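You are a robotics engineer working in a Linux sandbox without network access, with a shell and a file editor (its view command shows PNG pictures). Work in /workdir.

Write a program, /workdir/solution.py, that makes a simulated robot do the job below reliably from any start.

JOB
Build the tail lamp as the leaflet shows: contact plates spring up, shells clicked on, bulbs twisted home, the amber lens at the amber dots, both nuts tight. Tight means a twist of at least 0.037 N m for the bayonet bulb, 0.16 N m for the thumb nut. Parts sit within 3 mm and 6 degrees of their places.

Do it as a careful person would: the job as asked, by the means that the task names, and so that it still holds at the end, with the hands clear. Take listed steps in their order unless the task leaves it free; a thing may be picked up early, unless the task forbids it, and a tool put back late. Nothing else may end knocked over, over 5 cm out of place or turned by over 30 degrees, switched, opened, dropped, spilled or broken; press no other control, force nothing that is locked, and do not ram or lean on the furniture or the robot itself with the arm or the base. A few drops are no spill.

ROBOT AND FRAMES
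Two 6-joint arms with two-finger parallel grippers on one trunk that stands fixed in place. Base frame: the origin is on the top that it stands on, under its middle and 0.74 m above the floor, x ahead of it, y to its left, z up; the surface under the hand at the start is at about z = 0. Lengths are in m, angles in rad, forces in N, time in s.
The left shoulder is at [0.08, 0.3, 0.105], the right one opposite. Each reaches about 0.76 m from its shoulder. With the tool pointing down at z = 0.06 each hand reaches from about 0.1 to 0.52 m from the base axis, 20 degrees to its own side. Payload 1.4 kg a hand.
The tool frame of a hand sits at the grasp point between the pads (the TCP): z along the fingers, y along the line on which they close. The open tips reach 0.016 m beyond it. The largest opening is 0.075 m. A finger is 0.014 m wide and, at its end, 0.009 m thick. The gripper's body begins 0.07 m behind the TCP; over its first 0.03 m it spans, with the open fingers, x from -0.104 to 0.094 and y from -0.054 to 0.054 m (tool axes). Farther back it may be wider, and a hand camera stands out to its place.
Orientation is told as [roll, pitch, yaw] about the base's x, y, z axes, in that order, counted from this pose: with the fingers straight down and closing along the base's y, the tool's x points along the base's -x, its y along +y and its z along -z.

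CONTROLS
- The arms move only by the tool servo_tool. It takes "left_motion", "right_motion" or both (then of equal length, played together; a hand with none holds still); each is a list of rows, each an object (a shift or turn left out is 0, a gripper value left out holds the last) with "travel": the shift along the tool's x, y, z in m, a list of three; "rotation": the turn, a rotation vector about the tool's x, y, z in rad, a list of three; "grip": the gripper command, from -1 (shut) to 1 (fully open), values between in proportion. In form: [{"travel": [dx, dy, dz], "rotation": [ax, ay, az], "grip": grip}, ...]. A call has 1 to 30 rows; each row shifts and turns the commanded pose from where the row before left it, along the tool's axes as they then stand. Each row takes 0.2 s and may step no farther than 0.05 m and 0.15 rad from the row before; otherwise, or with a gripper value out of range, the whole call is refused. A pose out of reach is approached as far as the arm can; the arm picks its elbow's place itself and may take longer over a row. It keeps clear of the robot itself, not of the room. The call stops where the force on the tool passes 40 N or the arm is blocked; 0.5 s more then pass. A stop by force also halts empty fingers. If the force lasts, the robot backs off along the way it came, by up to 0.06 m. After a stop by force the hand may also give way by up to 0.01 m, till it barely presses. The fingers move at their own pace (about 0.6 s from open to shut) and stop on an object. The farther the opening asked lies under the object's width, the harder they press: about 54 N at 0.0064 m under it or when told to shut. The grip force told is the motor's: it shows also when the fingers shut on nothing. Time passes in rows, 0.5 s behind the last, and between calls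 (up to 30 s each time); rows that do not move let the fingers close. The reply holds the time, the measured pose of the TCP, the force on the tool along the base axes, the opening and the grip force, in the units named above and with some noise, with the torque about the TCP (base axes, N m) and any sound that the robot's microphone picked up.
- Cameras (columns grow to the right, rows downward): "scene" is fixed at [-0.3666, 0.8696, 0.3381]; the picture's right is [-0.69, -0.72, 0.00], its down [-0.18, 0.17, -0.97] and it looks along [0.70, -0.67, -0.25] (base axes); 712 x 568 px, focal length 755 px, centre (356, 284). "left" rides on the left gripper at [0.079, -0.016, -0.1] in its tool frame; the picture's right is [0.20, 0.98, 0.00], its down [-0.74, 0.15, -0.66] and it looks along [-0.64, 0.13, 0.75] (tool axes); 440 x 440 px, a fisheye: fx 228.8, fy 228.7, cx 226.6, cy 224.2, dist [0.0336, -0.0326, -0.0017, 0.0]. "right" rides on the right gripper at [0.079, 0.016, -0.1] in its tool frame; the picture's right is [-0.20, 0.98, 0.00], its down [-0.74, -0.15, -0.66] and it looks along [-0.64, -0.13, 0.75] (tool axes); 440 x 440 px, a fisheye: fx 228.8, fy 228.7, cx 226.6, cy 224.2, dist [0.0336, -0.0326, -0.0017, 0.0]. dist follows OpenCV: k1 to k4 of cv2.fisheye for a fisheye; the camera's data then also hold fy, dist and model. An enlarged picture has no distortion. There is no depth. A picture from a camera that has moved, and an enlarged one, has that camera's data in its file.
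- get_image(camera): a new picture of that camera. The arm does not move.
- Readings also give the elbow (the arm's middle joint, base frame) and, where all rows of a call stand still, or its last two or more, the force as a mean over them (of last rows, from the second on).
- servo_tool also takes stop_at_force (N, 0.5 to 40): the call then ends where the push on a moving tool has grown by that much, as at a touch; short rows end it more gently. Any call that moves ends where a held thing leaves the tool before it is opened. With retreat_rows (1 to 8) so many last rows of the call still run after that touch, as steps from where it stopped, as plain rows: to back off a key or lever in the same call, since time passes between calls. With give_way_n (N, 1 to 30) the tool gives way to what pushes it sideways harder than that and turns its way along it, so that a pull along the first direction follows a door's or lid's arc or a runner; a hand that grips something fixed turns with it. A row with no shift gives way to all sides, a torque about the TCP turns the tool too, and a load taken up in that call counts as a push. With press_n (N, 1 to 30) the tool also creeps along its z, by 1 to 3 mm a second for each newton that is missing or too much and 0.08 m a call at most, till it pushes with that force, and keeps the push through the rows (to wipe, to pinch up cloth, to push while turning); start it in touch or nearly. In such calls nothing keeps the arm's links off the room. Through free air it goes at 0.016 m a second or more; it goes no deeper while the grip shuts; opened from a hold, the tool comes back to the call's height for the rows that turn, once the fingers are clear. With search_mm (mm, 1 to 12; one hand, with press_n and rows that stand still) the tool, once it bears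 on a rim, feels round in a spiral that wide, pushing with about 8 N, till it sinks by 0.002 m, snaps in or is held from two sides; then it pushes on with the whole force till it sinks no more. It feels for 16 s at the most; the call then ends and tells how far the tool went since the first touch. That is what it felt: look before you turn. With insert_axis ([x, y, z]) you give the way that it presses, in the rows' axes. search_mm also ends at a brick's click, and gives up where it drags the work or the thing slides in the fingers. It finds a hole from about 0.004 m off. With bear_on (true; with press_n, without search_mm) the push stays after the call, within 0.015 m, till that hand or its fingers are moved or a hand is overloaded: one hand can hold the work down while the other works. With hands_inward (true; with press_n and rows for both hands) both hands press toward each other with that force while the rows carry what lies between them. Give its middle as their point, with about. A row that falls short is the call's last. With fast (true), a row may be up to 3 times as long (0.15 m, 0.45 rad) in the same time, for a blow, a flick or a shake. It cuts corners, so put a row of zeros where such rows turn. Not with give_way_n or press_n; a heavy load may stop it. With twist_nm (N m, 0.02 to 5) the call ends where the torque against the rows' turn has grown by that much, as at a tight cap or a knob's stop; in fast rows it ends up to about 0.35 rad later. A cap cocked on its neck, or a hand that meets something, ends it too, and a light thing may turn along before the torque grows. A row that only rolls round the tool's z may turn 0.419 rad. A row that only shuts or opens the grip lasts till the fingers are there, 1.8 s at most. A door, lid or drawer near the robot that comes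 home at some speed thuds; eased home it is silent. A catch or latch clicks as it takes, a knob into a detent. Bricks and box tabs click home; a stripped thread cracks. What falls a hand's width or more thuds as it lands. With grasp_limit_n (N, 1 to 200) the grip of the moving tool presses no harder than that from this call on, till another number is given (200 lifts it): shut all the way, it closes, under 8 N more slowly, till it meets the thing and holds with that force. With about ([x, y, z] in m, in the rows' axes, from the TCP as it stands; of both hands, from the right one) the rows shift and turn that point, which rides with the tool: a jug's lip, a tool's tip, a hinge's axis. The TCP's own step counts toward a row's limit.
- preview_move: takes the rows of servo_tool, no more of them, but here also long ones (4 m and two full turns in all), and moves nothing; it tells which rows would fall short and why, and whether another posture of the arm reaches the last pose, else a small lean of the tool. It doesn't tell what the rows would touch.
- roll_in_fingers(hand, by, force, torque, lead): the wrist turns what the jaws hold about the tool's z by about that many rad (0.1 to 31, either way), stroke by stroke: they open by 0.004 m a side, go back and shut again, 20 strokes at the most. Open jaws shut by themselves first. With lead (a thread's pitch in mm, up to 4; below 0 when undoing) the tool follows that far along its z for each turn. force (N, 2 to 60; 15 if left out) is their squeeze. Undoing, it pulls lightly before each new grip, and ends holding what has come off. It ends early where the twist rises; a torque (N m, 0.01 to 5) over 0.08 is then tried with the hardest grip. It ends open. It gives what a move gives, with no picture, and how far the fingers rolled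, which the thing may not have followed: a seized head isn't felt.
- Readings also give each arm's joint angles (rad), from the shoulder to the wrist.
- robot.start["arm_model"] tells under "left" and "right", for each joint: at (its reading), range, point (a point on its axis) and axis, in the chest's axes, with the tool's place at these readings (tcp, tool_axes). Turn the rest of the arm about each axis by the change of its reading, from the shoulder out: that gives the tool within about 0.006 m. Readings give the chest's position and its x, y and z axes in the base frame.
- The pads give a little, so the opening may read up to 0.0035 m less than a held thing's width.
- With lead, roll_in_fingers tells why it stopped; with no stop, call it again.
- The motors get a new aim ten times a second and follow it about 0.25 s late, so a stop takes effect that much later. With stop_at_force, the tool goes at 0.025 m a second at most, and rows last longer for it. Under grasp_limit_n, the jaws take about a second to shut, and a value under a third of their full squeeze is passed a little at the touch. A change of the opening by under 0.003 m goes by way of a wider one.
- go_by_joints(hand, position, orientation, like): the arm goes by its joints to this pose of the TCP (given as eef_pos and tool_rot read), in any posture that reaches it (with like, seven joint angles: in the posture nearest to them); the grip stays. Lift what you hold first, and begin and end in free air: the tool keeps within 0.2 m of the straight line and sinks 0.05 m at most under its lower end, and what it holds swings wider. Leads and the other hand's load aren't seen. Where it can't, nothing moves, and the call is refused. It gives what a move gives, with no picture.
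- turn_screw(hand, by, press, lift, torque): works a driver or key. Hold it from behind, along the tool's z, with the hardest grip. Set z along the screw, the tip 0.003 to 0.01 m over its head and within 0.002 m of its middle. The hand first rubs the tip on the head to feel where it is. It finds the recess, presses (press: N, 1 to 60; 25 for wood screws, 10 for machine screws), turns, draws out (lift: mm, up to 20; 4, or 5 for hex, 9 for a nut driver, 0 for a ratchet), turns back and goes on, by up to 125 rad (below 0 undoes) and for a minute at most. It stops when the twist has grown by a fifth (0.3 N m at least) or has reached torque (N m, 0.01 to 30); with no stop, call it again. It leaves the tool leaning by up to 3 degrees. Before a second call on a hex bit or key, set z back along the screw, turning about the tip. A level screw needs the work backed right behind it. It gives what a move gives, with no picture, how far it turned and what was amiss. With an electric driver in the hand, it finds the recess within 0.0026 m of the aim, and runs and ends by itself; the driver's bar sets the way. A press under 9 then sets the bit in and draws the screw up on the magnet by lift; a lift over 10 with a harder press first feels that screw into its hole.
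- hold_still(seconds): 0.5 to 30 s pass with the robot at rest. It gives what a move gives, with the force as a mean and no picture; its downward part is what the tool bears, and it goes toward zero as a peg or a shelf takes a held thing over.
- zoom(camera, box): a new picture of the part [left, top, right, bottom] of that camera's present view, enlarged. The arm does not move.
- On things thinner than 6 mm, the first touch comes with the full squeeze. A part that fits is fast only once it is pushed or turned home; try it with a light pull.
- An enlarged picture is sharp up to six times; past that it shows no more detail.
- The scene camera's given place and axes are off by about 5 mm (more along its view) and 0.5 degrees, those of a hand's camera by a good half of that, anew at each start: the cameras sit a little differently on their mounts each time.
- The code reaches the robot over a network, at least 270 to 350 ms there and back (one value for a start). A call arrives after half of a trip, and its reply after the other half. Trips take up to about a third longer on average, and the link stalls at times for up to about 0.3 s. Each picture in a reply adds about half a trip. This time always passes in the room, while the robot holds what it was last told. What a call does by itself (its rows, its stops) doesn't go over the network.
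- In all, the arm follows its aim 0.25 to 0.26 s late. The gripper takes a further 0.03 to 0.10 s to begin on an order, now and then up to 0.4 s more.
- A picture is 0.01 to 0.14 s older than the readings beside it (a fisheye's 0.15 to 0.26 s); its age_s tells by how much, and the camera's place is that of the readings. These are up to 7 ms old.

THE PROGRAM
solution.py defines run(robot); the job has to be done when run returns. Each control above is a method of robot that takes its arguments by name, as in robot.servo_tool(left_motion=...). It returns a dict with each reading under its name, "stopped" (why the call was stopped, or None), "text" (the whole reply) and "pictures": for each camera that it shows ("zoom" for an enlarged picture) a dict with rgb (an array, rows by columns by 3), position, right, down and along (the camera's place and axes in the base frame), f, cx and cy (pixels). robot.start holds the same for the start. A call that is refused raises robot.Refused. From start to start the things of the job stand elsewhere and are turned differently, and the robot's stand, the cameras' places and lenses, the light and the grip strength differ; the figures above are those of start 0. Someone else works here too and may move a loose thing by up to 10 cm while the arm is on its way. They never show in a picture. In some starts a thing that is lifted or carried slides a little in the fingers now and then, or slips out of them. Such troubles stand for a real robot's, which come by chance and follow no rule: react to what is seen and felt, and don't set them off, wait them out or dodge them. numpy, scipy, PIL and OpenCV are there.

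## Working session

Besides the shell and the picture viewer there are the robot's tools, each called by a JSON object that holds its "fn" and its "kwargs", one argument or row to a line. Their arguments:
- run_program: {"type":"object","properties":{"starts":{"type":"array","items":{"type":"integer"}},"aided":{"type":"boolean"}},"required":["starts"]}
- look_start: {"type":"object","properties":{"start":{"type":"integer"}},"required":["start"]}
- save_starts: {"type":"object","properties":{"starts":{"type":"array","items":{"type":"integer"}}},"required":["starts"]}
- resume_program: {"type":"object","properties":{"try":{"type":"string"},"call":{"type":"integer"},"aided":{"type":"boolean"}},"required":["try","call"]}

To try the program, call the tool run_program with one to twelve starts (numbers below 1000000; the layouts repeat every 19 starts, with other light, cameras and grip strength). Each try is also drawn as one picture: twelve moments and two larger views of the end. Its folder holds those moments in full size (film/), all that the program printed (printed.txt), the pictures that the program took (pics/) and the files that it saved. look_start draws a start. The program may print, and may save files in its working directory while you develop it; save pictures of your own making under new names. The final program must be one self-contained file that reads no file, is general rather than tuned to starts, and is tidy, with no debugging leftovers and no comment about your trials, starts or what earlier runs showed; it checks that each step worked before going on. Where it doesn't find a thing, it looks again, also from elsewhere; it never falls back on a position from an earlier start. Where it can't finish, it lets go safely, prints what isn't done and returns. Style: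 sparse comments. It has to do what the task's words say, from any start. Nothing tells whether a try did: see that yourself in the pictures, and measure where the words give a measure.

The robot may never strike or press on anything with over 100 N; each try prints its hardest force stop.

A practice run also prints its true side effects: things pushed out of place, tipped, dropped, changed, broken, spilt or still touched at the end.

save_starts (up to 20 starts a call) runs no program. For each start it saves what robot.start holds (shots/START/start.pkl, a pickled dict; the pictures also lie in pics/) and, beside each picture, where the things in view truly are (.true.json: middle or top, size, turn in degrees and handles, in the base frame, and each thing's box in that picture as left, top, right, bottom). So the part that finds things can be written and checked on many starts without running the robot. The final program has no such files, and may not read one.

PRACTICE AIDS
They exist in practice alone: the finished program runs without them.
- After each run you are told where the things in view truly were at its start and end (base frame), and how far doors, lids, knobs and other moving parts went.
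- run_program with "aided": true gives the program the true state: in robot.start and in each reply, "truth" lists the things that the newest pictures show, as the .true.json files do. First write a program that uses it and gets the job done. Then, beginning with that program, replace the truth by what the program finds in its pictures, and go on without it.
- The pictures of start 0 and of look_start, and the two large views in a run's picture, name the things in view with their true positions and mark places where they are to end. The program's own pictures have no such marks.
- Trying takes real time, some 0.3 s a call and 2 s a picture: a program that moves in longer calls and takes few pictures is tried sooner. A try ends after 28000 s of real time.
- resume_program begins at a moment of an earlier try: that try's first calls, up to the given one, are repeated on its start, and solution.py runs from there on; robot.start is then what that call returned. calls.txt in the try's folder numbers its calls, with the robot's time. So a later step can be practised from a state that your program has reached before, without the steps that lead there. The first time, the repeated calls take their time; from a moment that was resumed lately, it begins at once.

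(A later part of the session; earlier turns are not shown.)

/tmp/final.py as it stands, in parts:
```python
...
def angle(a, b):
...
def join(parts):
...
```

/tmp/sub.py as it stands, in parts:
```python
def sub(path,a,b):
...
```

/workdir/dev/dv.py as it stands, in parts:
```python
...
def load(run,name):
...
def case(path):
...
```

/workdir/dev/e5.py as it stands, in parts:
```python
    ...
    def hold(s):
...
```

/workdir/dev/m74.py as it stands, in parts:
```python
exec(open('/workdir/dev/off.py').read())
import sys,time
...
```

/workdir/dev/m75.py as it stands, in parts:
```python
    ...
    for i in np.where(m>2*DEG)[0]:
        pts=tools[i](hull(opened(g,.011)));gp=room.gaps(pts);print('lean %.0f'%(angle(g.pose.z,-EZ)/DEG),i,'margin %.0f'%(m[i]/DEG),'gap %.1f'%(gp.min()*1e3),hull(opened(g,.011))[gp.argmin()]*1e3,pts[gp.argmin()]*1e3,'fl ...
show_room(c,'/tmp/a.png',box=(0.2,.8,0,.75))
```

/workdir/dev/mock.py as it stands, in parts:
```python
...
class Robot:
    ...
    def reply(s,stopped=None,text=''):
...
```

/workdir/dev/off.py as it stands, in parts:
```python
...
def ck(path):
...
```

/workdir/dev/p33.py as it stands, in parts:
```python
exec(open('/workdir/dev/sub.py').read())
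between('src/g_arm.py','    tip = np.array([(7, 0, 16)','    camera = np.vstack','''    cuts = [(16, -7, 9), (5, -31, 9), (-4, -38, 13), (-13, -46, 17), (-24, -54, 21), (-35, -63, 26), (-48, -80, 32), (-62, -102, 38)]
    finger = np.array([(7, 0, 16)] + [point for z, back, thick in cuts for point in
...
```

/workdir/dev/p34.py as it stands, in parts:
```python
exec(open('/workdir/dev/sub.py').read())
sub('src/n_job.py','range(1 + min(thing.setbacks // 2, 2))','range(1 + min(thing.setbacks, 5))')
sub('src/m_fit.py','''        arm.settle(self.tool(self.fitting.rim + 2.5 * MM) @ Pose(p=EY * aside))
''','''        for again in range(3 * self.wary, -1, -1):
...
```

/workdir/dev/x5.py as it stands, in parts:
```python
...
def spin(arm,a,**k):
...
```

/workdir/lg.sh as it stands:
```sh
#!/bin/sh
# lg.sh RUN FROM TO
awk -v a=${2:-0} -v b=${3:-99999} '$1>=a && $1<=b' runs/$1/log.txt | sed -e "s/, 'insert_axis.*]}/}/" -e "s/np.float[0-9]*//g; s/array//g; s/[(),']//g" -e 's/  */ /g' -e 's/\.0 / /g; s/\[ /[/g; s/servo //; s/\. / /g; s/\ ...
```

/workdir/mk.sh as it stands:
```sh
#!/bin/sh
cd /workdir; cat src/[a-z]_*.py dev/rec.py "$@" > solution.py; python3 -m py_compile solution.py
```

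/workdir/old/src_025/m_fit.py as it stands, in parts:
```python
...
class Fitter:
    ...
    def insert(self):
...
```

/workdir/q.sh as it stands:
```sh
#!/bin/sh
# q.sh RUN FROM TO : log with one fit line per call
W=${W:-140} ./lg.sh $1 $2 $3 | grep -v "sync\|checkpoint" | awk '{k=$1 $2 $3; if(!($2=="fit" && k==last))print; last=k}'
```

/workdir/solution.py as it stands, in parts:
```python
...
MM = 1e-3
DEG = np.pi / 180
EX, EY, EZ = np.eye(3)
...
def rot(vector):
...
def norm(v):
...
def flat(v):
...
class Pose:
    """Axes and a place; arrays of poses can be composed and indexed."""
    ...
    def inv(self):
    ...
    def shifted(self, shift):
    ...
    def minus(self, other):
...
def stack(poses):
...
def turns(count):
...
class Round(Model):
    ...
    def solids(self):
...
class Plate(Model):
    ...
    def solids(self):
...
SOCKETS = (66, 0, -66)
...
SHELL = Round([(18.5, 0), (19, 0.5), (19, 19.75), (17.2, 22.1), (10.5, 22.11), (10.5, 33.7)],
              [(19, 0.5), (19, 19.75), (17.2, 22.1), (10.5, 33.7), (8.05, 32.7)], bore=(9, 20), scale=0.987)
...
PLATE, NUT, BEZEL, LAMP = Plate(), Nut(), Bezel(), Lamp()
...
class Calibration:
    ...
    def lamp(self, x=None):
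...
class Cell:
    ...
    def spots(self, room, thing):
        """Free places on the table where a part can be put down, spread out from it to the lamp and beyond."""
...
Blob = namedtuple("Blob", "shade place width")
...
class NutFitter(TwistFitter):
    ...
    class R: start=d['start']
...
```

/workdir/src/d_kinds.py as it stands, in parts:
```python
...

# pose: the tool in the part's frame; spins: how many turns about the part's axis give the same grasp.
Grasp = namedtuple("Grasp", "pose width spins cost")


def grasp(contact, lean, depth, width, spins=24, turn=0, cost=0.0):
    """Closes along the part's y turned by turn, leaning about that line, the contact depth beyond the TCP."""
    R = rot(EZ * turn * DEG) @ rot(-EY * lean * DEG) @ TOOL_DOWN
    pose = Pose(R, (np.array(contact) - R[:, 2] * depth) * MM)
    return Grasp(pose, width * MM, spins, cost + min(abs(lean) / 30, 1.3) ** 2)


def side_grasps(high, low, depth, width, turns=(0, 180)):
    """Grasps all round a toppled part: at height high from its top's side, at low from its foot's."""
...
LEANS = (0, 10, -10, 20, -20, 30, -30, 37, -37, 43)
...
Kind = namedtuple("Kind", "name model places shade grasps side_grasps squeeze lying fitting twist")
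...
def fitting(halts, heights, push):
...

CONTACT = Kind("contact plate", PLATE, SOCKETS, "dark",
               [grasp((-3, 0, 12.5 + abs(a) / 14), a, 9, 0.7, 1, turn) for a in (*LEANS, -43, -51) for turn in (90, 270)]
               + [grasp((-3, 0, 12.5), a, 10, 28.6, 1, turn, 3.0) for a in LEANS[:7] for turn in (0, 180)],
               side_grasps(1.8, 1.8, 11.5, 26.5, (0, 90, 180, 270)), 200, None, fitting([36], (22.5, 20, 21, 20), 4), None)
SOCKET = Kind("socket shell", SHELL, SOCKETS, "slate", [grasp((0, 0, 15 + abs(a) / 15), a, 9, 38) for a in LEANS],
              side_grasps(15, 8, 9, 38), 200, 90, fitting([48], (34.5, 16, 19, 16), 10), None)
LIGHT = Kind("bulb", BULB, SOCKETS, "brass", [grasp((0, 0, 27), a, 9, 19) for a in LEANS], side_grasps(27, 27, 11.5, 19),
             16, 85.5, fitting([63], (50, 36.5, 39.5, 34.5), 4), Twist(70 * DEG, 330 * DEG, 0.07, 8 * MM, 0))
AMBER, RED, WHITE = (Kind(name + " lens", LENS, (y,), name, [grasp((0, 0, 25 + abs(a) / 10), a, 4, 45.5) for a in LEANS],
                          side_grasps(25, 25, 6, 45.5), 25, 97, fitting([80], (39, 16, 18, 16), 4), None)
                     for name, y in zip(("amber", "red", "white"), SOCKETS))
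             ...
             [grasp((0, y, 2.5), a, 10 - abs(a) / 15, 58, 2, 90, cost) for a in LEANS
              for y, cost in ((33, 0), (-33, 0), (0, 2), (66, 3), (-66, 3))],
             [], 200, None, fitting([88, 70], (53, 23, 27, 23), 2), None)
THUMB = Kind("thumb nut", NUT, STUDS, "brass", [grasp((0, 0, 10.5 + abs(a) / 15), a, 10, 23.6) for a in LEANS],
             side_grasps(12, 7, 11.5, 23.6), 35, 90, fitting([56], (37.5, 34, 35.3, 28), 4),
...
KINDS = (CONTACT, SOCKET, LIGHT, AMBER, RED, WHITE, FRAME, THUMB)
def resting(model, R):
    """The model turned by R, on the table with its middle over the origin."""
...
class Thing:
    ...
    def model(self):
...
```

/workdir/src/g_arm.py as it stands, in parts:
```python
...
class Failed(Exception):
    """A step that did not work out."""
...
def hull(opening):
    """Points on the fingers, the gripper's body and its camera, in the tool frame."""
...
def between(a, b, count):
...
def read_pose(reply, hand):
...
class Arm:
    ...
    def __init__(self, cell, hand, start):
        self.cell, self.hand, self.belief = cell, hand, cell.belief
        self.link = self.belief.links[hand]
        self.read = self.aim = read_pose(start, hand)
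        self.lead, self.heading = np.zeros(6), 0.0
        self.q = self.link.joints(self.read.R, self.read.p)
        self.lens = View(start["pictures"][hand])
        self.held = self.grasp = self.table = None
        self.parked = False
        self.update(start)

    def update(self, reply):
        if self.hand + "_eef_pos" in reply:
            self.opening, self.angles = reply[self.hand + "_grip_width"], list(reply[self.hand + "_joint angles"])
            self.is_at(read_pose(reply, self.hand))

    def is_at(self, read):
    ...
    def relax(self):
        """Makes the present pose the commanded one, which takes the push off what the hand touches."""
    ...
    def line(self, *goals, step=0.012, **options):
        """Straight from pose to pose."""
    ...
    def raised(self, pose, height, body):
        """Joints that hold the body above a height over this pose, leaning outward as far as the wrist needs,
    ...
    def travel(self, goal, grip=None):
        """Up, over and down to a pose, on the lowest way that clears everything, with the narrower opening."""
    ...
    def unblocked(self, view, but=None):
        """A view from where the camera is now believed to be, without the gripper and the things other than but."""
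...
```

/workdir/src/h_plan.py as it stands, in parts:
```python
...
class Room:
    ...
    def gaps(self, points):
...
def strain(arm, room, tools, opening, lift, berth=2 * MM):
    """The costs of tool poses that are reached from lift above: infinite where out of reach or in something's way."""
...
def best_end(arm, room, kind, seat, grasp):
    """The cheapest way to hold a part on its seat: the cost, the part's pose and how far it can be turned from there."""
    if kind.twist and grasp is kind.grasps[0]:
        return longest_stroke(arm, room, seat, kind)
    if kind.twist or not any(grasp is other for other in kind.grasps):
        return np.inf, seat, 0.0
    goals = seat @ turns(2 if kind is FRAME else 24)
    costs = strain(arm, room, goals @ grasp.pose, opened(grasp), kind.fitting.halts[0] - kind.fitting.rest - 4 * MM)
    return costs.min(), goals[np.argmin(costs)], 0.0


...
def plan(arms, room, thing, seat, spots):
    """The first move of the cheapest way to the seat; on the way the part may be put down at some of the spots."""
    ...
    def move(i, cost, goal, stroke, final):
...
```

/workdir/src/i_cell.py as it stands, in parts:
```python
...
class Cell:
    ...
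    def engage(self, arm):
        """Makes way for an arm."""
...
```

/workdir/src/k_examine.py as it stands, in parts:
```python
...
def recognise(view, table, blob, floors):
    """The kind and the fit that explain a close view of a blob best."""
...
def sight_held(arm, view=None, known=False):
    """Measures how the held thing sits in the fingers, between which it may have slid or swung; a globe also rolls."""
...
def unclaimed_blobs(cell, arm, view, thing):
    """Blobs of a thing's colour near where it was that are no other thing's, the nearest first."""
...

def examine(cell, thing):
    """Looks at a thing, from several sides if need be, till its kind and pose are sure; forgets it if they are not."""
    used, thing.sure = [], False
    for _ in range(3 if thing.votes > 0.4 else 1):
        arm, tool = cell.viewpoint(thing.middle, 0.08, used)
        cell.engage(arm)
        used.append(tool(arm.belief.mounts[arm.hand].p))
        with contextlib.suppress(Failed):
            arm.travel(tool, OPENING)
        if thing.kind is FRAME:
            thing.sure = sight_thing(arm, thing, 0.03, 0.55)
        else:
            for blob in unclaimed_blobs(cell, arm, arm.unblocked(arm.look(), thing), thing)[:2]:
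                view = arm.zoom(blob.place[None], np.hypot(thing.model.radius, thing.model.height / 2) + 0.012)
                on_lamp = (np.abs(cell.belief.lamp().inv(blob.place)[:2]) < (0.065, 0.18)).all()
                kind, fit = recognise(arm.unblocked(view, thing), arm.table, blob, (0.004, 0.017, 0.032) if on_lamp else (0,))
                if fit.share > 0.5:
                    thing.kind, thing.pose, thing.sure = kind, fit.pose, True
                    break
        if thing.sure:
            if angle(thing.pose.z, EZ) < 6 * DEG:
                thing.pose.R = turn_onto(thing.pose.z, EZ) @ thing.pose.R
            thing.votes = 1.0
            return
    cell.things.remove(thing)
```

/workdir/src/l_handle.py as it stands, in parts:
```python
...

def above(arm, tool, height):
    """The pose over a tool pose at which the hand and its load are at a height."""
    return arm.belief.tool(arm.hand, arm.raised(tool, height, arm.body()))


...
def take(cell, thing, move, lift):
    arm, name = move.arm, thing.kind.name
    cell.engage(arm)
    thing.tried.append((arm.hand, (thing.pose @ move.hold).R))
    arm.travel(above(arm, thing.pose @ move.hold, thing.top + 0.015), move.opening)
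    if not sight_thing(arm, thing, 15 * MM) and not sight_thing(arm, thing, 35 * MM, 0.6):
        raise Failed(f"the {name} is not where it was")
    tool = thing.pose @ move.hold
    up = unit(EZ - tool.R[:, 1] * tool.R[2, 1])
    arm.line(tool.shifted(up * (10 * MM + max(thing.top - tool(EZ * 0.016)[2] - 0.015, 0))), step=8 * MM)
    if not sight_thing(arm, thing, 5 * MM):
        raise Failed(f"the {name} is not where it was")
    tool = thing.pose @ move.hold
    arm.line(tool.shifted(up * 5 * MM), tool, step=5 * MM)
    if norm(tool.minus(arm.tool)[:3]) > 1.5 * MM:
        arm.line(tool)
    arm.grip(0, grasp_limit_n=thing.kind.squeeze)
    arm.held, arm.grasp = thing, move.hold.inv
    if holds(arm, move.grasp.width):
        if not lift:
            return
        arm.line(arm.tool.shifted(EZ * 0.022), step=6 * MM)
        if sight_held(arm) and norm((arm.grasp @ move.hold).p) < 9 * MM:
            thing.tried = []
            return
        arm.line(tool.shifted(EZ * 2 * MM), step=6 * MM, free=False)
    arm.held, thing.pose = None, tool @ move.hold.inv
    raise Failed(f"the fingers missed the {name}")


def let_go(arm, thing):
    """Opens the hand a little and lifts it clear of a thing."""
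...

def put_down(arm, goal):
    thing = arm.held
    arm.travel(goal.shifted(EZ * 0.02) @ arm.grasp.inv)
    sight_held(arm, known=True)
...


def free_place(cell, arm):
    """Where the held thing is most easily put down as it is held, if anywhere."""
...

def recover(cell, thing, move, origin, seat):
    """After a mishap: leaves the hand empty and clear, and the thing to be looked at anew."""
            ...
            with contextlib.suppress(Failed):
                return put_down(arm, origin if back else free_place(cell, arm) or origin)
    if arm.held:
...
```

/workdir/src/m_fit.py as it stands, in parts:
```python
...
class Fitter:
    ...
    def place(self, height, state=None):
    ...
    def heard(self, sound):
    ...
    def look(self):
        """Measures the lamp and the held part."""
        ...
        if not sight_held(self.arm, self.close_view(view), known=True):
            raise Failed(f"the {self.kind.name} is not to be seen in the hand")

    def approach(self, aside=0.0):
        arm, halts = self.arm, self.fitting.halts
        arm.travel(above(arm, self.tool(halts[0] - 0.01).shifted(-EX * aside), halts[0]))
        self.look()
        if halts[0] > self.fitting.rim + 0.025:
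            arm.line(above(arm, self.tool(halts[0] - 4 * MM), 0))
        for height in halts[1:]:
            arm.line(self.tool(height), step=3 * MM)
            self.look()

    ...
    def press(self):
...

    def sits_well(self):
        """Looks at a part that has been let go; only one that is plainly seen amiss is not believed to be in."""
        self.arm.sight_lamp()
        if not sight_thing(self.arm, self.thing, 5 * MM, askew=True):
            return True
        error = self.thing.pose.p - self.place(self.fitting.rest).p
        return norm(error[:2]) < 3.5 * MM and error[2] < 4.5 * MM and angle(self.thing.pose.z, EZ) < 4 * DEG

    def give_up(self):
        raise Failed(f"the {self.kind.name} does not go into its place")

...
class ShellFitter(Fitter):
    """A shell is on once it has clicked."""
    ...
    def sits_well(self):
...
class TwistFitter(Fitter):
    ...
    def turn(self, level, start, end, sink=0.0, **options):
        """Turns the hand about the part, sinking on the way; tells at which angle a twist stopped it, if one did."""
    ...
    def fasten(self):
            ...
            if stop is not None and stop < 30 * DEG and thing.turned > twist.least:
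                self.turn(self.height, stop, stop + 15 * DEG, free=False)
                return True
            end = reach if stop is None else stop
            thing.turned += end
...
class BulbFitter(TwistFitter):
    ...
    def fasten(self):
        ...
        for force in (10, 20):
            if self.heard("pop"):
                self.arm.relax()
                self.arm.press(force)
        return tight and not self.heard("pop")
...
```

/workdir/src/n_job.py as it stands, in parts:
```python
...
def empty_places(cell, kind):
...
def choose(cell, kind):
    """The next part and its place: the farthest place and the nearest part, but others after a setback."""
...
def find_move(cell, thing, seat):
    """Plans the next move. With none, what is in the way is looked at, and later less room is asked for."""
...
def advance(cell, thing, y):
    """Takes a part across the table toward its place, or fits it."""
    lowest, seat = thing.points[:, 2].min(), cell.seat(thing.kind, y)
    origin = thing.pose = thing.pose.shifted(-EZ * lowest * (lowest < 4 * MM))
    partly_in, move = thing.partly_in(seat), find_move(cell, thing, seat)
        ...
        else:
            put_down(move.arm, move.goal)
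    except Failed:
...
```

```bash
cd /workdir && grep -H "not where it was" runs/02[3-9]*/log.txt runs/03*/log.txt | grep FAILED | sed -e 's/runs.//' -e 's/.log.txt//' | cut -c1-100; grep -H "MOVED" runs/02[3-9]*/log.txt runs/03*/log.txt | sed -e 's/runs.//' -e 's/.log.txt//' | cut -c1-120; ls runs/035_start55/pics | head -8
```

```text
023_start12:708 FAILED in take the thumb nut is not where it was
023_start12:717 FAILED in take the thumb nut is not where it was
023_start3:218 FAILED in take the socket shell is not where it was
026_start0:52 FAILED in take the contact plate is not where it was
026_start17:275 FAILED in take the bulb is not where it was
026_start4:163 FAILED in take the socket shell is not where it was
026_start7:114 FAILED in take the white lens is not where it was
028_start1:361 FAILED in take the bezel is not where it was
028_start1:369 FAILED in take the bezel is not where it was
028_start11:86 FAILED in take the red lens is not where it was
028_start11:114 FAILED in take the red lens is not where it was
028_start11:124 FAILED in take the red lens is not where it was
028_start8:468 FAILED in take the thumb nut is not where it was
028_start9:323 FAILED in take the thumb nut is not where it was
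029_start39:110 FAILED in take the contact plate is not where it was
029_start42:397 FAILED in take the white lens is not where it was
029_start43:397 FAILED in take the bulb is not where it was
029_start46:620 FAILED in take the thumb nut is not where it was
029_start48:87 FAILED in take the contact plate is not where it was
033_start39:404 FAILED in take the red lens is not where it was
033_start52:174 FAILED in take the socket shell is not where it was
035_start47:444 FAILED in take the socket shell is not where it was
035_start56:266 FAILED in take the contact plate is not where it was
033_start47:192 >> MOVED plate board [0.154, 0.101, 0.009] [0.148, 0.095, 0.009] -80.0 -79.0
033_start47:345 >> MOVED plate board [0.148, 0.095, 0.009] [0.149, 0.099, 0.009] -79.0 -79.0
033_start48:203 >> MOVED plate board [0.153, 0.336, 0.009] [0.151, 0.328, 0.009] -97.0 -96.0
033_start48:208 >> MOVED plate board [0.151, 0.328, 0.009] [0.139, 0.324, 0.009] -96.0 -91.0
033_start52:122 >> MOVED plate board [0.198, 0.094, 0.009] [0.202, 0.095, 0.009] -57.0 -66.0
035_start43:509 >> MOVED taped lens carton [0.645, 0.6, 0.065] [0.654, 0.607, 0.065] -87.0 -83.0
035_start47:124 >> MOVED plate board [0.154, 0.101, 0.009] [0.152, 0.097, 0.009] -80.0 -79.0
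035_start48:62 >> MOVED plate board [0.153, 0.336, 0.009] [0.155, 0.33, 0.009] -97.0 -94.0
035_start48:92 >> MOVED plate board [0.155, 0.33, 0.009] [0.177, 0.317, 0.009] -94.0 -72.0
035_start52:124 >> MOVED plate board [0.198, 0.094, 0.009] [0.201, 0.099, 0.009] -57.0 -60.0
000_left.json
000_left.png
000_right.json
000_right.png
000_scene.json
000_scene.png
002_left.json
002_left.png
```

```bash
cd /workdir && W=170 ./q.sh 028_start1 350 385 | grep -E "##|fit Bez|FAILED" | cut -c1-140
```

```text
350 fit Bezel 0.33 80 [471.4 -103.6 31.5] d [0 -0.1 0.5 0.3 -0.1 0.1]
355 ## examine bezel [472.4 -99 33.2] 1.00
357 fit Bezel 0.75 227 [470.9 -100.5 27 ] d [-1.5 -1.6 -3.7 -0.9 0 0.6]
357 ## take bezel [470.9 -100.5 29.5] tilt 0 right cost 3 lean 30 final
359 fit Bezel 0.52 137 [474.1 -98.9 26.7] d [3.1 1.6 -0.3 0.1 0.3 -0.4]
361 fit Bezel 0.37 98 [473.1 -100.4 25.8] d [-0.9 -1.5 -0.9 -0.3 0.2 0.3]
361 FAILED in take the bezel is not where it was
361 ## recover
363 ## examine bezel [474.1 -98.9 29.2] 1.00
365 fit Bezel 0.74 225 [465.6 -101.7 27 ] d [-8.5 -2.8 0.3 -0.8 -0.4 -2 ]
365 ## take bezel [465.6 -101.7 29.5] tilt 0 right cost 6 lean 30 final
367 fit Bezel 0.50 131 [468.7 -100.1 26 ] d [3.2 1.6 -1 -0.4 -0 -0.3]
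369 fit Bezel 0.41 109 [467.5 -101.2 25.4] d [-1.2 -1.1 -0.6 -0 -0 0.2]
369 FAILED in take the bezel is not where it was
369 ## recover
371 ## examine thumb nut [252 14.4 7.6] 0.93
374 ## take thumb nut [253 17.8 7.6] tilt 0 left cost 2.5 lean 0 final
```

```bash
cd /workdir && cat dev/sub.py && cat > dev/p35.py <<'E'
exec(open('/workdir/dev/sub.py').read())
K='src/d_kinds.py'
sub(K,'''# pose: the tool in the part's frame; spins: how many turns about the part's axis give the same grasp.
Grasp = namedtuple("Grasp", "pose width spins cost")


def grasp(contact, lean, depth, width, spins=24, turn=0, cost=0.0):''','''# pose: the tool in the part's frame; spins: how many turns about the part's axis give the same grasp;
# risk: the further cost of pressing the part home with it.
Grasp = namedtuple("Grasp", "pose width spins cost risk")


def grasp(contact, lean, depth, width, spins=24, turn=0, cost=0.0, risk=0.0):''')
sub(K,'cost + min(abs(lean) / 30, 1.3) ** 2)','cost + min(abs(lean) / 30, 1.3) ** 2, risk)')
between(K,'CONTACT = Kind(','LIGHT = Kind(','''CONTACT = Kind("contact plate", PLATE, SOCKETS, "dark",
               [grasp((-3, 0, 12.5 + abs(a) / 14), a, 9, 0.7, 1, turn, risk=max(abs(a) - 28, 0))
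                for a in (*LEANS, -43, -51) for turn in (90, 270)]
               + [grasp((-3, 0, 12.5), a, 10, 28.6, 1, turn, 3, 8) for a in LEANS[:7] for turn in (0, 180)],
               side_grasps(1.8, 1.8, 11.5, 26.5, (0, 90, 180, 270)), 200, None,
               fitting([36], (22.5, 20, 21, 20), 4), None)
SOCKET = Kind("socket shell", SHELL, SOCKETS, "slate",
              [grasp((0, 0, 15 + abs(a) / 15), a, 9, 38, risk=max(abs(a) - 22, 0)) for a in LEANS],
              side_grasps(15, 8, 9, 38), 200, 90, fitting([48], (34.5, 16, 19, 16), 10), None)
''')
sub(K,'''              for y, cost in ((33, 0), (-33, 0), (0, 2), (66, 3), (-66, 3))],
''','''              for y, cost in ((33, 0), (-33, 0), (0, 2), (66, 3), (-66, 3))]
             + [grasp((0, 0, 2.5), a, 14.5 + abs(a) / 10, 58, 2, 90, 12) for a in LEANS[:7]],
''')
sub('src/h_plan.py','return costs.min(), goals[np.argmin(costs)], 0.0','return costs.min() + grasp.risk, goals[np.argmin(costs)], 0.0')
G='src/g_arm.py'
sub(G,'''            self.is_at(read_pose(reply, self.hand))
''','''            self.push = reply[self.hand + "_wrist_force"][2]
            self.is_at(read_pose(reply, self.hand))
''')
sub(G,'''        self.parked = False
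        self.update(start)''','''        self.parked, self.push = False, 0.0
        self.update(start)''')
L='src/l_handle.py'
sub(L,'''    if norm(tool.minus(arm.tool)[:3]) > 1.5 * MM:
        arm.line(tool)
''','''    if norm(tool.minus(arm.tool)[:3]) > 1.5 * MM and arm.push < TOUCH:
        arm.line(tool)
    if arm.push >= TOUCH:
        arm.relax()
        arm.line(arm.tool.shifted(up * MM), free=False)
''')
sub(L,'''def above(arm''','''# The least push (N) that the joints' friction does not account for.
TOUCH = 7


def above(arm''')
between(L,'def put_down(','def recover(','''def lowest(thing, poses):
    return (poses.R[..., 2, :] @ np.vstack(thing.model.solids()).T).min(-1) + poses.p[..., 2]


def landing(arm, room, goals, costs=0.0):
    """The easiest of some poses to let the held thing go in, tipped if the hand has no room otherwise; or None."""
    tips = np.array([0, 8, -8, 16, -16, 24, -24, 32, -32])
    tipped = goals @ arm.grasp.inv @ stack([Pose(rot(EY * a * DEG)) for a in tips])[:, None] @ arm.grasp
    tipped.p[..., 2] += lowest(arm.held, goals) - lowest(arm.held, tipped)
    costs = costs + np.abs(tips)[:, None] + strain(arm, room, tipped @ arm.grasp.inv, arm.opening + 10 * MM, 0.02, 0)
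    return tipped[np.unravel_index(np.argmin(costs), costs.shape)] if np.isfinite(costs.min()) else None


def put_down(arm, goal, hold):
    """Sets the held thing down at a goal that was planned for a hold, from which it may since have swung."""
    thing, room = arm.held, arm.cell.room(arm.held)

    def tool(height):
        pose = landing(arm, room, stack([goal])) or goal @ hold @ arm.grasp
        return pose.shifted(EZ * (height + lowest(thing, goal) - lowest(thing, pose))) @ arm.grasp.inv
    arm.travel(tool(0.02))
    sight_held(arm, known=True)
    if lowest(thing, goal) > 3 * MM and not thing.upright:
        arm.line(tool(0.0), step=5 * MM)
    else:
        arm.line(tool(6 * MM), step=5 * MM)
        arm.press(3, 0.012)
    thing.pose, thing.sure = arm.tool @ arm.grasp, False
    let_go(arm, thing)


def put_aside(cell, arm):
    """Sets the held thing down at the handiest free place, upright if it is nearly so."""
    thing, room = arm.held, cell.room(arm.held)
    way = resting(thing.model, np.eye(3) if thing.upright else thing.pose.R)
    goals = [Pose(spin.R, spot) @ way for spot in cell.spots(room, thing) for spin in turns(12)]
    goal = goals and landing(arm, room, stack(goals), 5 * norm(stack(goals).p - thing.pose.p))
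    if not goal:
        raise Failed(f"there is no place for the {thing.kind.name}")
    put_down(arm, goal, arm.grasp.inv)


''')
sub(L,'return put_down(arm, origin if back else free_place(cell, arm) or origin)','return put_down(arm, origin, move.hold) if back else put_aside(cell, arm)')
sub(L,'put_down(arm, origin, move.hold) if','put_down(arm, origin, move.hold) if')
J='src/n_job.py'
sub(J,'put_down(move.arm, move.goal)','put_down(move.arm, move.goal, move.hold)')
sub(J,'''    lowest, seat = thing.points[:, 2].min(), cell.seat(thing.kind, y)
    origin = thing.pose = thing.pose.shifted(-EZ * lowest * (lowest < 4 * MM))''','''    floor, seat = lowest(thing, thing.pose), cell.seat(thing.kind, y)
    origin = thing.pose = thing.pose.shifted(-EZ * floor * (floor < 4 * MM))''')
F='src/m_fit.py'
sub(F,'''            raise Failed(f"the {self.kind.name} is not to be seen in the hand")
''','''            raise Failed(f"the {self.kind.name} is not to be seen in the hand")

    def check_room(self):
        """A part that has swung in the fingers makes the hand lean otherwise than was planned."""
        room, points, seat = self.cell.room(self.thing), hull(self.arm.opening), self.place(self.fitting.rest) @ self.spin
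        tools = seat @ self.move.hold, seat @ self.arm.grasp.inv
        planned, now = (np.minimum(room.gaps(tool(points)), tool(points)[:, 2])[points[:, 2] < 0].min() for tool in tools)
        if now < min(planned - 4 * MM, 0):
            raise Failed(f"the {self.kind.name} has swung in the fingers")
''')
sub(F,'''        self.look()
        for again in range(3 * self.wary, -1, -1):''','''        self.look()
        self.check_room()
        for again in range(3 * self.wary, -1, -1):''')
sub(F,'''    def sits_well(self):
        return self.heard("snap")
''','''    def sits_well(self):
        return self.heard("snap")

    def give_up(self):
        """A plate that sits askew keeps the shell off, so it is set anew."""
        for thing in self.cell.things:
            if thing.kind is CONTACT and thing.seat == self.y:
                thing.seat, thing.sure = None, False
        super().give_up()
''')
sub(F,'''                self.turn(self.height, stop, stop + 15 * DEG, free=False)
''','''                self.turn(self.height, stop, stop + 15 * DEG, free=False)
                arm.relax()
''')
sub(F,'''            if self.heard("pop"):
                self.arm.relax()
                self.arm.press(force)''','''            if self.heard("pop"):
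                self.arm.press(force)''')
X='src/k_examine.py'
sub(X,'''            for blob in unclaimed_blobs(cell, arm, arm.unblocked(arm.look(), thing), thing)[:2]:
''','''            found = unclaimed_blobs(cell, arm, arm.unblocked(arm.look(), thing), thing)[:2]
            if thing.kind is CONTACT and on_jig(cell, thing.middle):
                found.insert(0, Blob(CONTACT.shade, flat(thing.middle) + EZ * 0.024, 0.0))
            for blob in found:
''')
sub(X,'''                on_lamp = (np.abs(cell.belief.lamp().inv(blob.place)[:2]) < (0.065, 0.18)).all()
                kind, fit = recognise(arm.unblocked(view, thing), arm.table, blob, (0.004, 0.017, 0.032) if on_lamp else (0,))
''','''                floors = (0.004, 0.017, 0.032) if on_jig(cell, blob.place) else (0,)
                kind, fit = recognise(arm.unblocked(view, thing), arm.table, blob, floors)
''')
sub(X,'''def examine(''','''def on_jig(cell, place):
    return (np.abs(cell.belief.lamp().inv(place)[:2]) < (0.065, 0.18)).all()


def examine(''')
E
python3 dev/p35.py && ./mk.sh dev/x29.py && python3 dev/names.py solution.py; grep -n "lowest" src/*.py
```

```text
def sub(path,a,b):
    path='/workdir/src/'+path if '/' not in path else path
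    s=open(path).read();assert s.count(a)==1,(path,a,s.count(a));open(path,'w').write(s.replace(a,b))
def between(path,a,b,new):
    path='/workdir/src/'+path if '/' not in path else path
    s=open(path).read();i=s.index(a);j=s.index(b,i) if b else len(s);open(path,'w').write(s[:i]+new+s[j:])
undefined self in top
undefined ST in run
undefined ST in begin
unused ['begin', 'restore']
unused methods []
unread attributes []
src/g_arm.py:183:            lowest = pose(body)[:, 2].min()
src/g_arm.py:184:            return [self.raised(pose, h, body) for h in np.r_[np.arange(lowest, height, 0.012), height]]
src/g_arm.py:193:        """Up, over and down to a pose, on the lowest way that clears everything, with the narrower opening."""
src/l_handle.py:58:def lowest(thing, poses):
src/l_handle.py:66:    tipped.p[..., 2] += lowest(arm.held, goals) - lowest(arm.held, tipped)
src/l_handle.py:77:        return pose.shifted(EZ * (height + lowest(thing, goal) - lowest(thing, pose))) @ arm.grasp.inv
src/l_handle.py:80:    if lowest(thing, goal) > 3 * MM and not thing.upright:
src/n_job.py:45:    floor, seat = lowest(thing, thing.pose), cell.seat(thing.kind, y)
```

```bash
cd /workdir && cat > dev/p36.py <<'E'
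exec(open('/workdir/dev/sub.py').read())
L='src/l_handle.py'
between(L,'    tips = np.array([0, 8','    return tipped[','''    thing, tips = arm.held, np.array([0, 8, -8, 16, -16, 24, -24, 32, -32])
    tips = tips[np.abs(tips) * DEG < np.arctan2(2 * thing.model.radius, thing.model.height) / 2]
    tipped = goals @ arm.grasp.inv @ stack([Pose(rot(EY * a * DEG)) for a in tips])[:, None] @ arm.grasp
    tipped.p[..., 2] += lowest(thing, goals) - lowest(thing, tipped)
    tools = (tipped @ arm.grasp.inv).shifted(EZ * 2 * MM)
    costs = costs + np.abs(tips)[:, None] + strain(arm, room, tools, arm.opening + 10 * MM, 0.018, -2 * MM)
''')
sub('src/g_arm.py','''            lowest = pose(body)[:, 2].min()
            return [self.raised(pose, h, body) for h in np.r_[np.arange(lowest, height, 0.012), height]]''','''            foot = pose(body)[:, 2].min()
            return [self.raised(pose, h, body) for h in np.r_[np.arange(foot, height, 0.012), height]]''')
E
python3 dev/p36.py; cat > dev/m83.py <<'E'
exec(open('/workdir/dev/off.py').read())
import time
c=ck('035_start55/ck_plate66.pkl')
t=min((t for t in c.things if t.kind is SOCKET),key=lambda t:norm(t.middle-[.44,.22,0]));t.pose=Pose(p=[.44,.2205,0]);t.sure=True
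seat=c.seat(SOCKET,-66);m=find_move(c,t,seat);print('new plan',m.cost,m.final,angle(m.hold.z,-EZ)/DEG,m.goal.p)
room=c.room(t);m=plan(c.arms,room,t,seat,np.zeros((0,3)));print('direct',m.cost,m.arm.hand,angle(m.hold.z,-EZ)/DEG)
a=m.arm;c.engage(a);a.held=t;a.opening=.036
for sw in (0,6,-6,12,-12,18,-18):
    pinch=Pose(p=EZ*9*MM);a.grasp=pinch@Pose(rot(EY*sw*DEG))@pinch.inv@m.hold.inv
    f=ShellFitter(m,-66)
    try: f.check_room();r='ok'
    except Failed as e: r=e
    print(sw,'lean %.0f'%(angle(f.tool(0.016).z,-EZ)/DEG),r)
    if r!='ok':
        a.travel(f.tool(.045));t.pose=a.tool@a.grasp;t0=time.time()
        _s=sight_held;sight_held=lambda *a,**k:True
        a.relax=lambda:None;a.press=lambda *x:None
        put_aside(c,a);print('  aside',t.pose.p*1000,angle(t.pose.z,EZ)/DEG,time.time()-t0);a.held=t;a.opening=.036
        put_down(a,Pose(p=[.44,.2205,0]),m.hold);print('  back',t.pose.p*1000,angle(t.pose.z,EZ)/DEG);a.held=t;a.opening=.036
E
python3 dev/m83.py; cat dev/m74.py
```

```text
new plan 4.368568955624236 True 20.000000000314866 [0.31 0.08 0.02]
direct 4.368568955624236 left 20.000000000314866
0 lean 20 ok
6 lean 14 ok
-6 lean 26 ok
12 lean 8 ok
-12 lean 32 ok
18 lean 2 ok
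-18 lean 38 ok
exec(open('/workdir/dev/off.py').read())
import sys,time
new=hull
def old(opening):
    tip = np.array([(7, 0, 16), (7, 9, 16), (-7, 9, 16), (-7, 0, 16)])
    root = np.array([(7, 0, -62), (7, 40, -62), (-45, 24, -62), (-90, 4, -62)])
    finger = np.vstack([tip, np.linspace(tip, root, 7)[1:, 1:].reshape(-1, 3)]) * MM + EY * opening / 2
    side=np.vstack([finger,new(opening)[33:len(new(0))//2]]);return np.vstack([side, side * [1, -1, 1]])
runs=sys.argv[1:]
for run in runs:
    o=[]
    fs=sorted(glob.glob(f'/workdir/runs/{run}/ck_*.pkl'),key=lambda f:pickle.load(open(f,'rb'))['n'])
    for f in fs:
        if 'survey' in f: continue
        c=ck(f[len('/workdir/runs/'):]);kind=next((k for k in KINDS if empty_places(c,k)),None)
        if not kind: continue
        t,y=choose(c,kind)
        if t is None: continue
        t.setbacks=0;room=c.room(t);spots=c.spots(room,t);r=[]
        for hull in(old,new):
            m=plan(c.arms,room,t,c.seat(kind,y),spots);r.append(m)
        a,b=r
        d=lambda m:'%.1f%s%s%d'%(m.cost,m.arm.hand[0],'' if m.final else '*',angle(m.hold.z,-EZ)/DEG+.5)+('s%d'%(m.stroke/DEG) if m.stroke else '')
        if b.cost>a.cost+1.5 or b.cost>8: o.append('%s%d %s>%s'%(kind.name.split()[-1][:2],y,d(a),d(b)))
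    print(run[4:],len(fs),' | '.join(o),flush=True)
```

```bash
cd /workdir && sed -i "s|^room=c.room(t);m=plan|SOCKET.grasps[:]=[g for g in SOCKET.grasps if abs(angle(g.pose.z,-EZ)/DEG-30)<1];room=c.room(t);m=plan|" dev/m83.py && python3 dev/m83.py
cat > dev/m84.py <<'E'
exec(open('/workdir/dev/off.py').read())
import sys,time
for run in sys.argv[1:]:
    o=[]
    fs=sorted(glob.glob(f'/workdir/runs/{run}/ck_*.pkl'),key=lambda f:pickle.load(open(f,'rb'))['n'])
    for f in fs:
        if 'survey' in f: continue
        c=ck(f[len('/workdir/runs/'):]);kind=next((k for k in KINDS if empty_places(c,k)),None)
        if kind not in (CONTACT,SOCKET): continue
        t,y=choose(c,kind)
        if t is None: continue
        t.setbacks=0;room=c.room(t);spots=c.spots(room,t);t0=time.time()
        m=plan(c.arms,room,t,c.seat(kind,y),spots)
        o.append('%s%d %.1f%s%s%d'%(kind.name.split()[-1][:2],y,m.cost,m.arm.hand[0],'' if m.final else '*',angle(m.hold.z,-EZ)/DEG+.5))
    print(run[4:],' | '.join(o),flush=True)
E
(python3 dev/m84.py 035_start{39,40,43,47,48,50} > /tmp/o1 & python3 dev/m84.py 035_start{51,52,53,54,55,56} > /tmp/o2; wait; cat /tmp/o1 /tmp/o2)
```

```text
new plan 4.368568955624236 True 20.000000000314866 [0.31 0.08 0.02]
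direct 11.297367160253067 left 30.000000000198483
0 lean 30 ok
6 lean 24 ok
-6 lean 36 ok
12 lean 18 ok
-12 lean 42 ok
18 lean 12 ok
-18 lean 48 the socket shell has swung in the fingers
  aside [184.66 144.43   8.76] 7.8474535092746125 2.048863172531128
  back [435.64 216.32  10.78] 15.77446623714678
start39 pl-66 3.7l0 | pl0 2.2l0 | pl66 0.2l0 | sh-66 0.6l0 | sh0 0.5l0 | sh66 0.5l0
start40 pl-66 0.3r10 | pl0 1.6r0 | pl66 2.2r20 | sh-66 0.5r0 | sh0 0.5r0 | sh66 0.6r10
start43 pl-66 1.6l0 | pl0 2.2l0 | pl66 0.3l0 | sh-66 0.7l10 | sh0 0.5l0 | sh66 0.7l0
start47 pl-66 2.0r0 | pl0 infl0 | sh-66 0.7r10 | sh0 1.2l20 | sh66 0.8l10
start48 pl-66 infl0 | pl0 3.7l0 | pl66 0.2l0 | sh-66 0.6l10 | sh0 0.6l0 | sh66 0.6l0
start50 pl-66 3.6r0 | pl0 0.3r10 | pl66 1.3r20 | sh-66 0.7r0 | sh0 4.7l*0 | sh66 4.7l*0
start51 pl-66 0.2r0 | pl0 0.5r10 | pl66 0.2r0 | sh-66 0.5r0 | sh0 0.5r0 | sh66 0.6r10
start52 pl-66 0.2r0 | pl0 6.6r30 | pl66 1.6r0 | sh-66 0.7r0 | sh0 1.0r20 | sh66 2.7l20
start53 pl-66 0.5l0 | pl0 2.3l10 | pl66 0.2l0 | sh-66 0.6l0 | sh0 0.7l10 | sh66 0.5l0
start54 pl-66 0.7l0 | pl0 2.7l10 | pl66 2.3l10 | sh-66 0.5l0 | sh0 0.5l0 | sh66 0.6l0
start55 pl-66 0.7l10 | pl0 0.2l0 | pl66 0.2l0 | sh-66 3.7l20 | sh0 infl0 | sh0 infl0
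start56 pl-66 1.3r0 | pl0 6.5r*43 | pl66 6.6r*43 | sh-66 1.8r0 | sh0 0.7r0 | sh66 2.2l20
```

```bash
cd /workdir && cat > dev/m85.py <<'E'
exec(open('/workdir/dev/off.py').read())
import re
rng=np.random.default_rng(0)
for st in (39,40,43,50,51,53,55):
    run=f'035_start{st}';c=ck(run+'/ck_plate66.pkl');o=[]
    for l in open(f'/workdir/runs/{run}/log.txt'):
        n=l.split()[0] if l.split() else ''
        p=f'/workdir/runs/{run}/fit/{int(n):03d}_Plate.pkl' if n.isdigit() else ''
        if '>> sits' in l and os.path.exists(p):
            v,m,fit,*_=case(p);b=Blob('dark',flat(fit.p+rng.normal(size=3)*.004)+EZ*.024,0)
            k,f=recognise(v,c.arms[0].table,b,(0,));o.append('%.2f %s'%(f.share,f.pose and np.round([norm(f.pose.p-fit.p)*1000,angle(f.pose.z,EZ)/DEG])))
    print(st,o)
E
python3 dev/m85.py
```

```text
39 ['0.62 [2. 1.]', '0.55 [4. 3.]', '0.59 [0. 1.]']
40 ['0.56 [2. 2.]', '0.63 [0. 2.]', '0.61 [1. 1.]']
43 ['0.61 [0. 1.]', '0.56 [0. 1.]', '0.39 [13. 65.]']
50 ['0.64 [0. 1.]', '0.64 [0. 1.]', '0.40 [ 14. 174.]']
51 ['0.56 [0. 1.]', '0.57 [0. 1.]', '0.61 [0. 1.]']
53 ['0.63 [0. 0.]', '0.57 [0. 1.]', '0.61 [0. 1.]']
55 ['0.42 [7. 8.]', '0.56 [0. 1.]', '0.53 [4. 3.]']
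```

```bash
cd /workdir && ./mk.sh dev/x29.py && python3 dev/names.py solution.py; cp -r src old/src_036
```

```text
undefined self in top
undefined ST in run
undefined ST in begin
unused ['begin', 'restore']
unused methods []
unread attributes []
```

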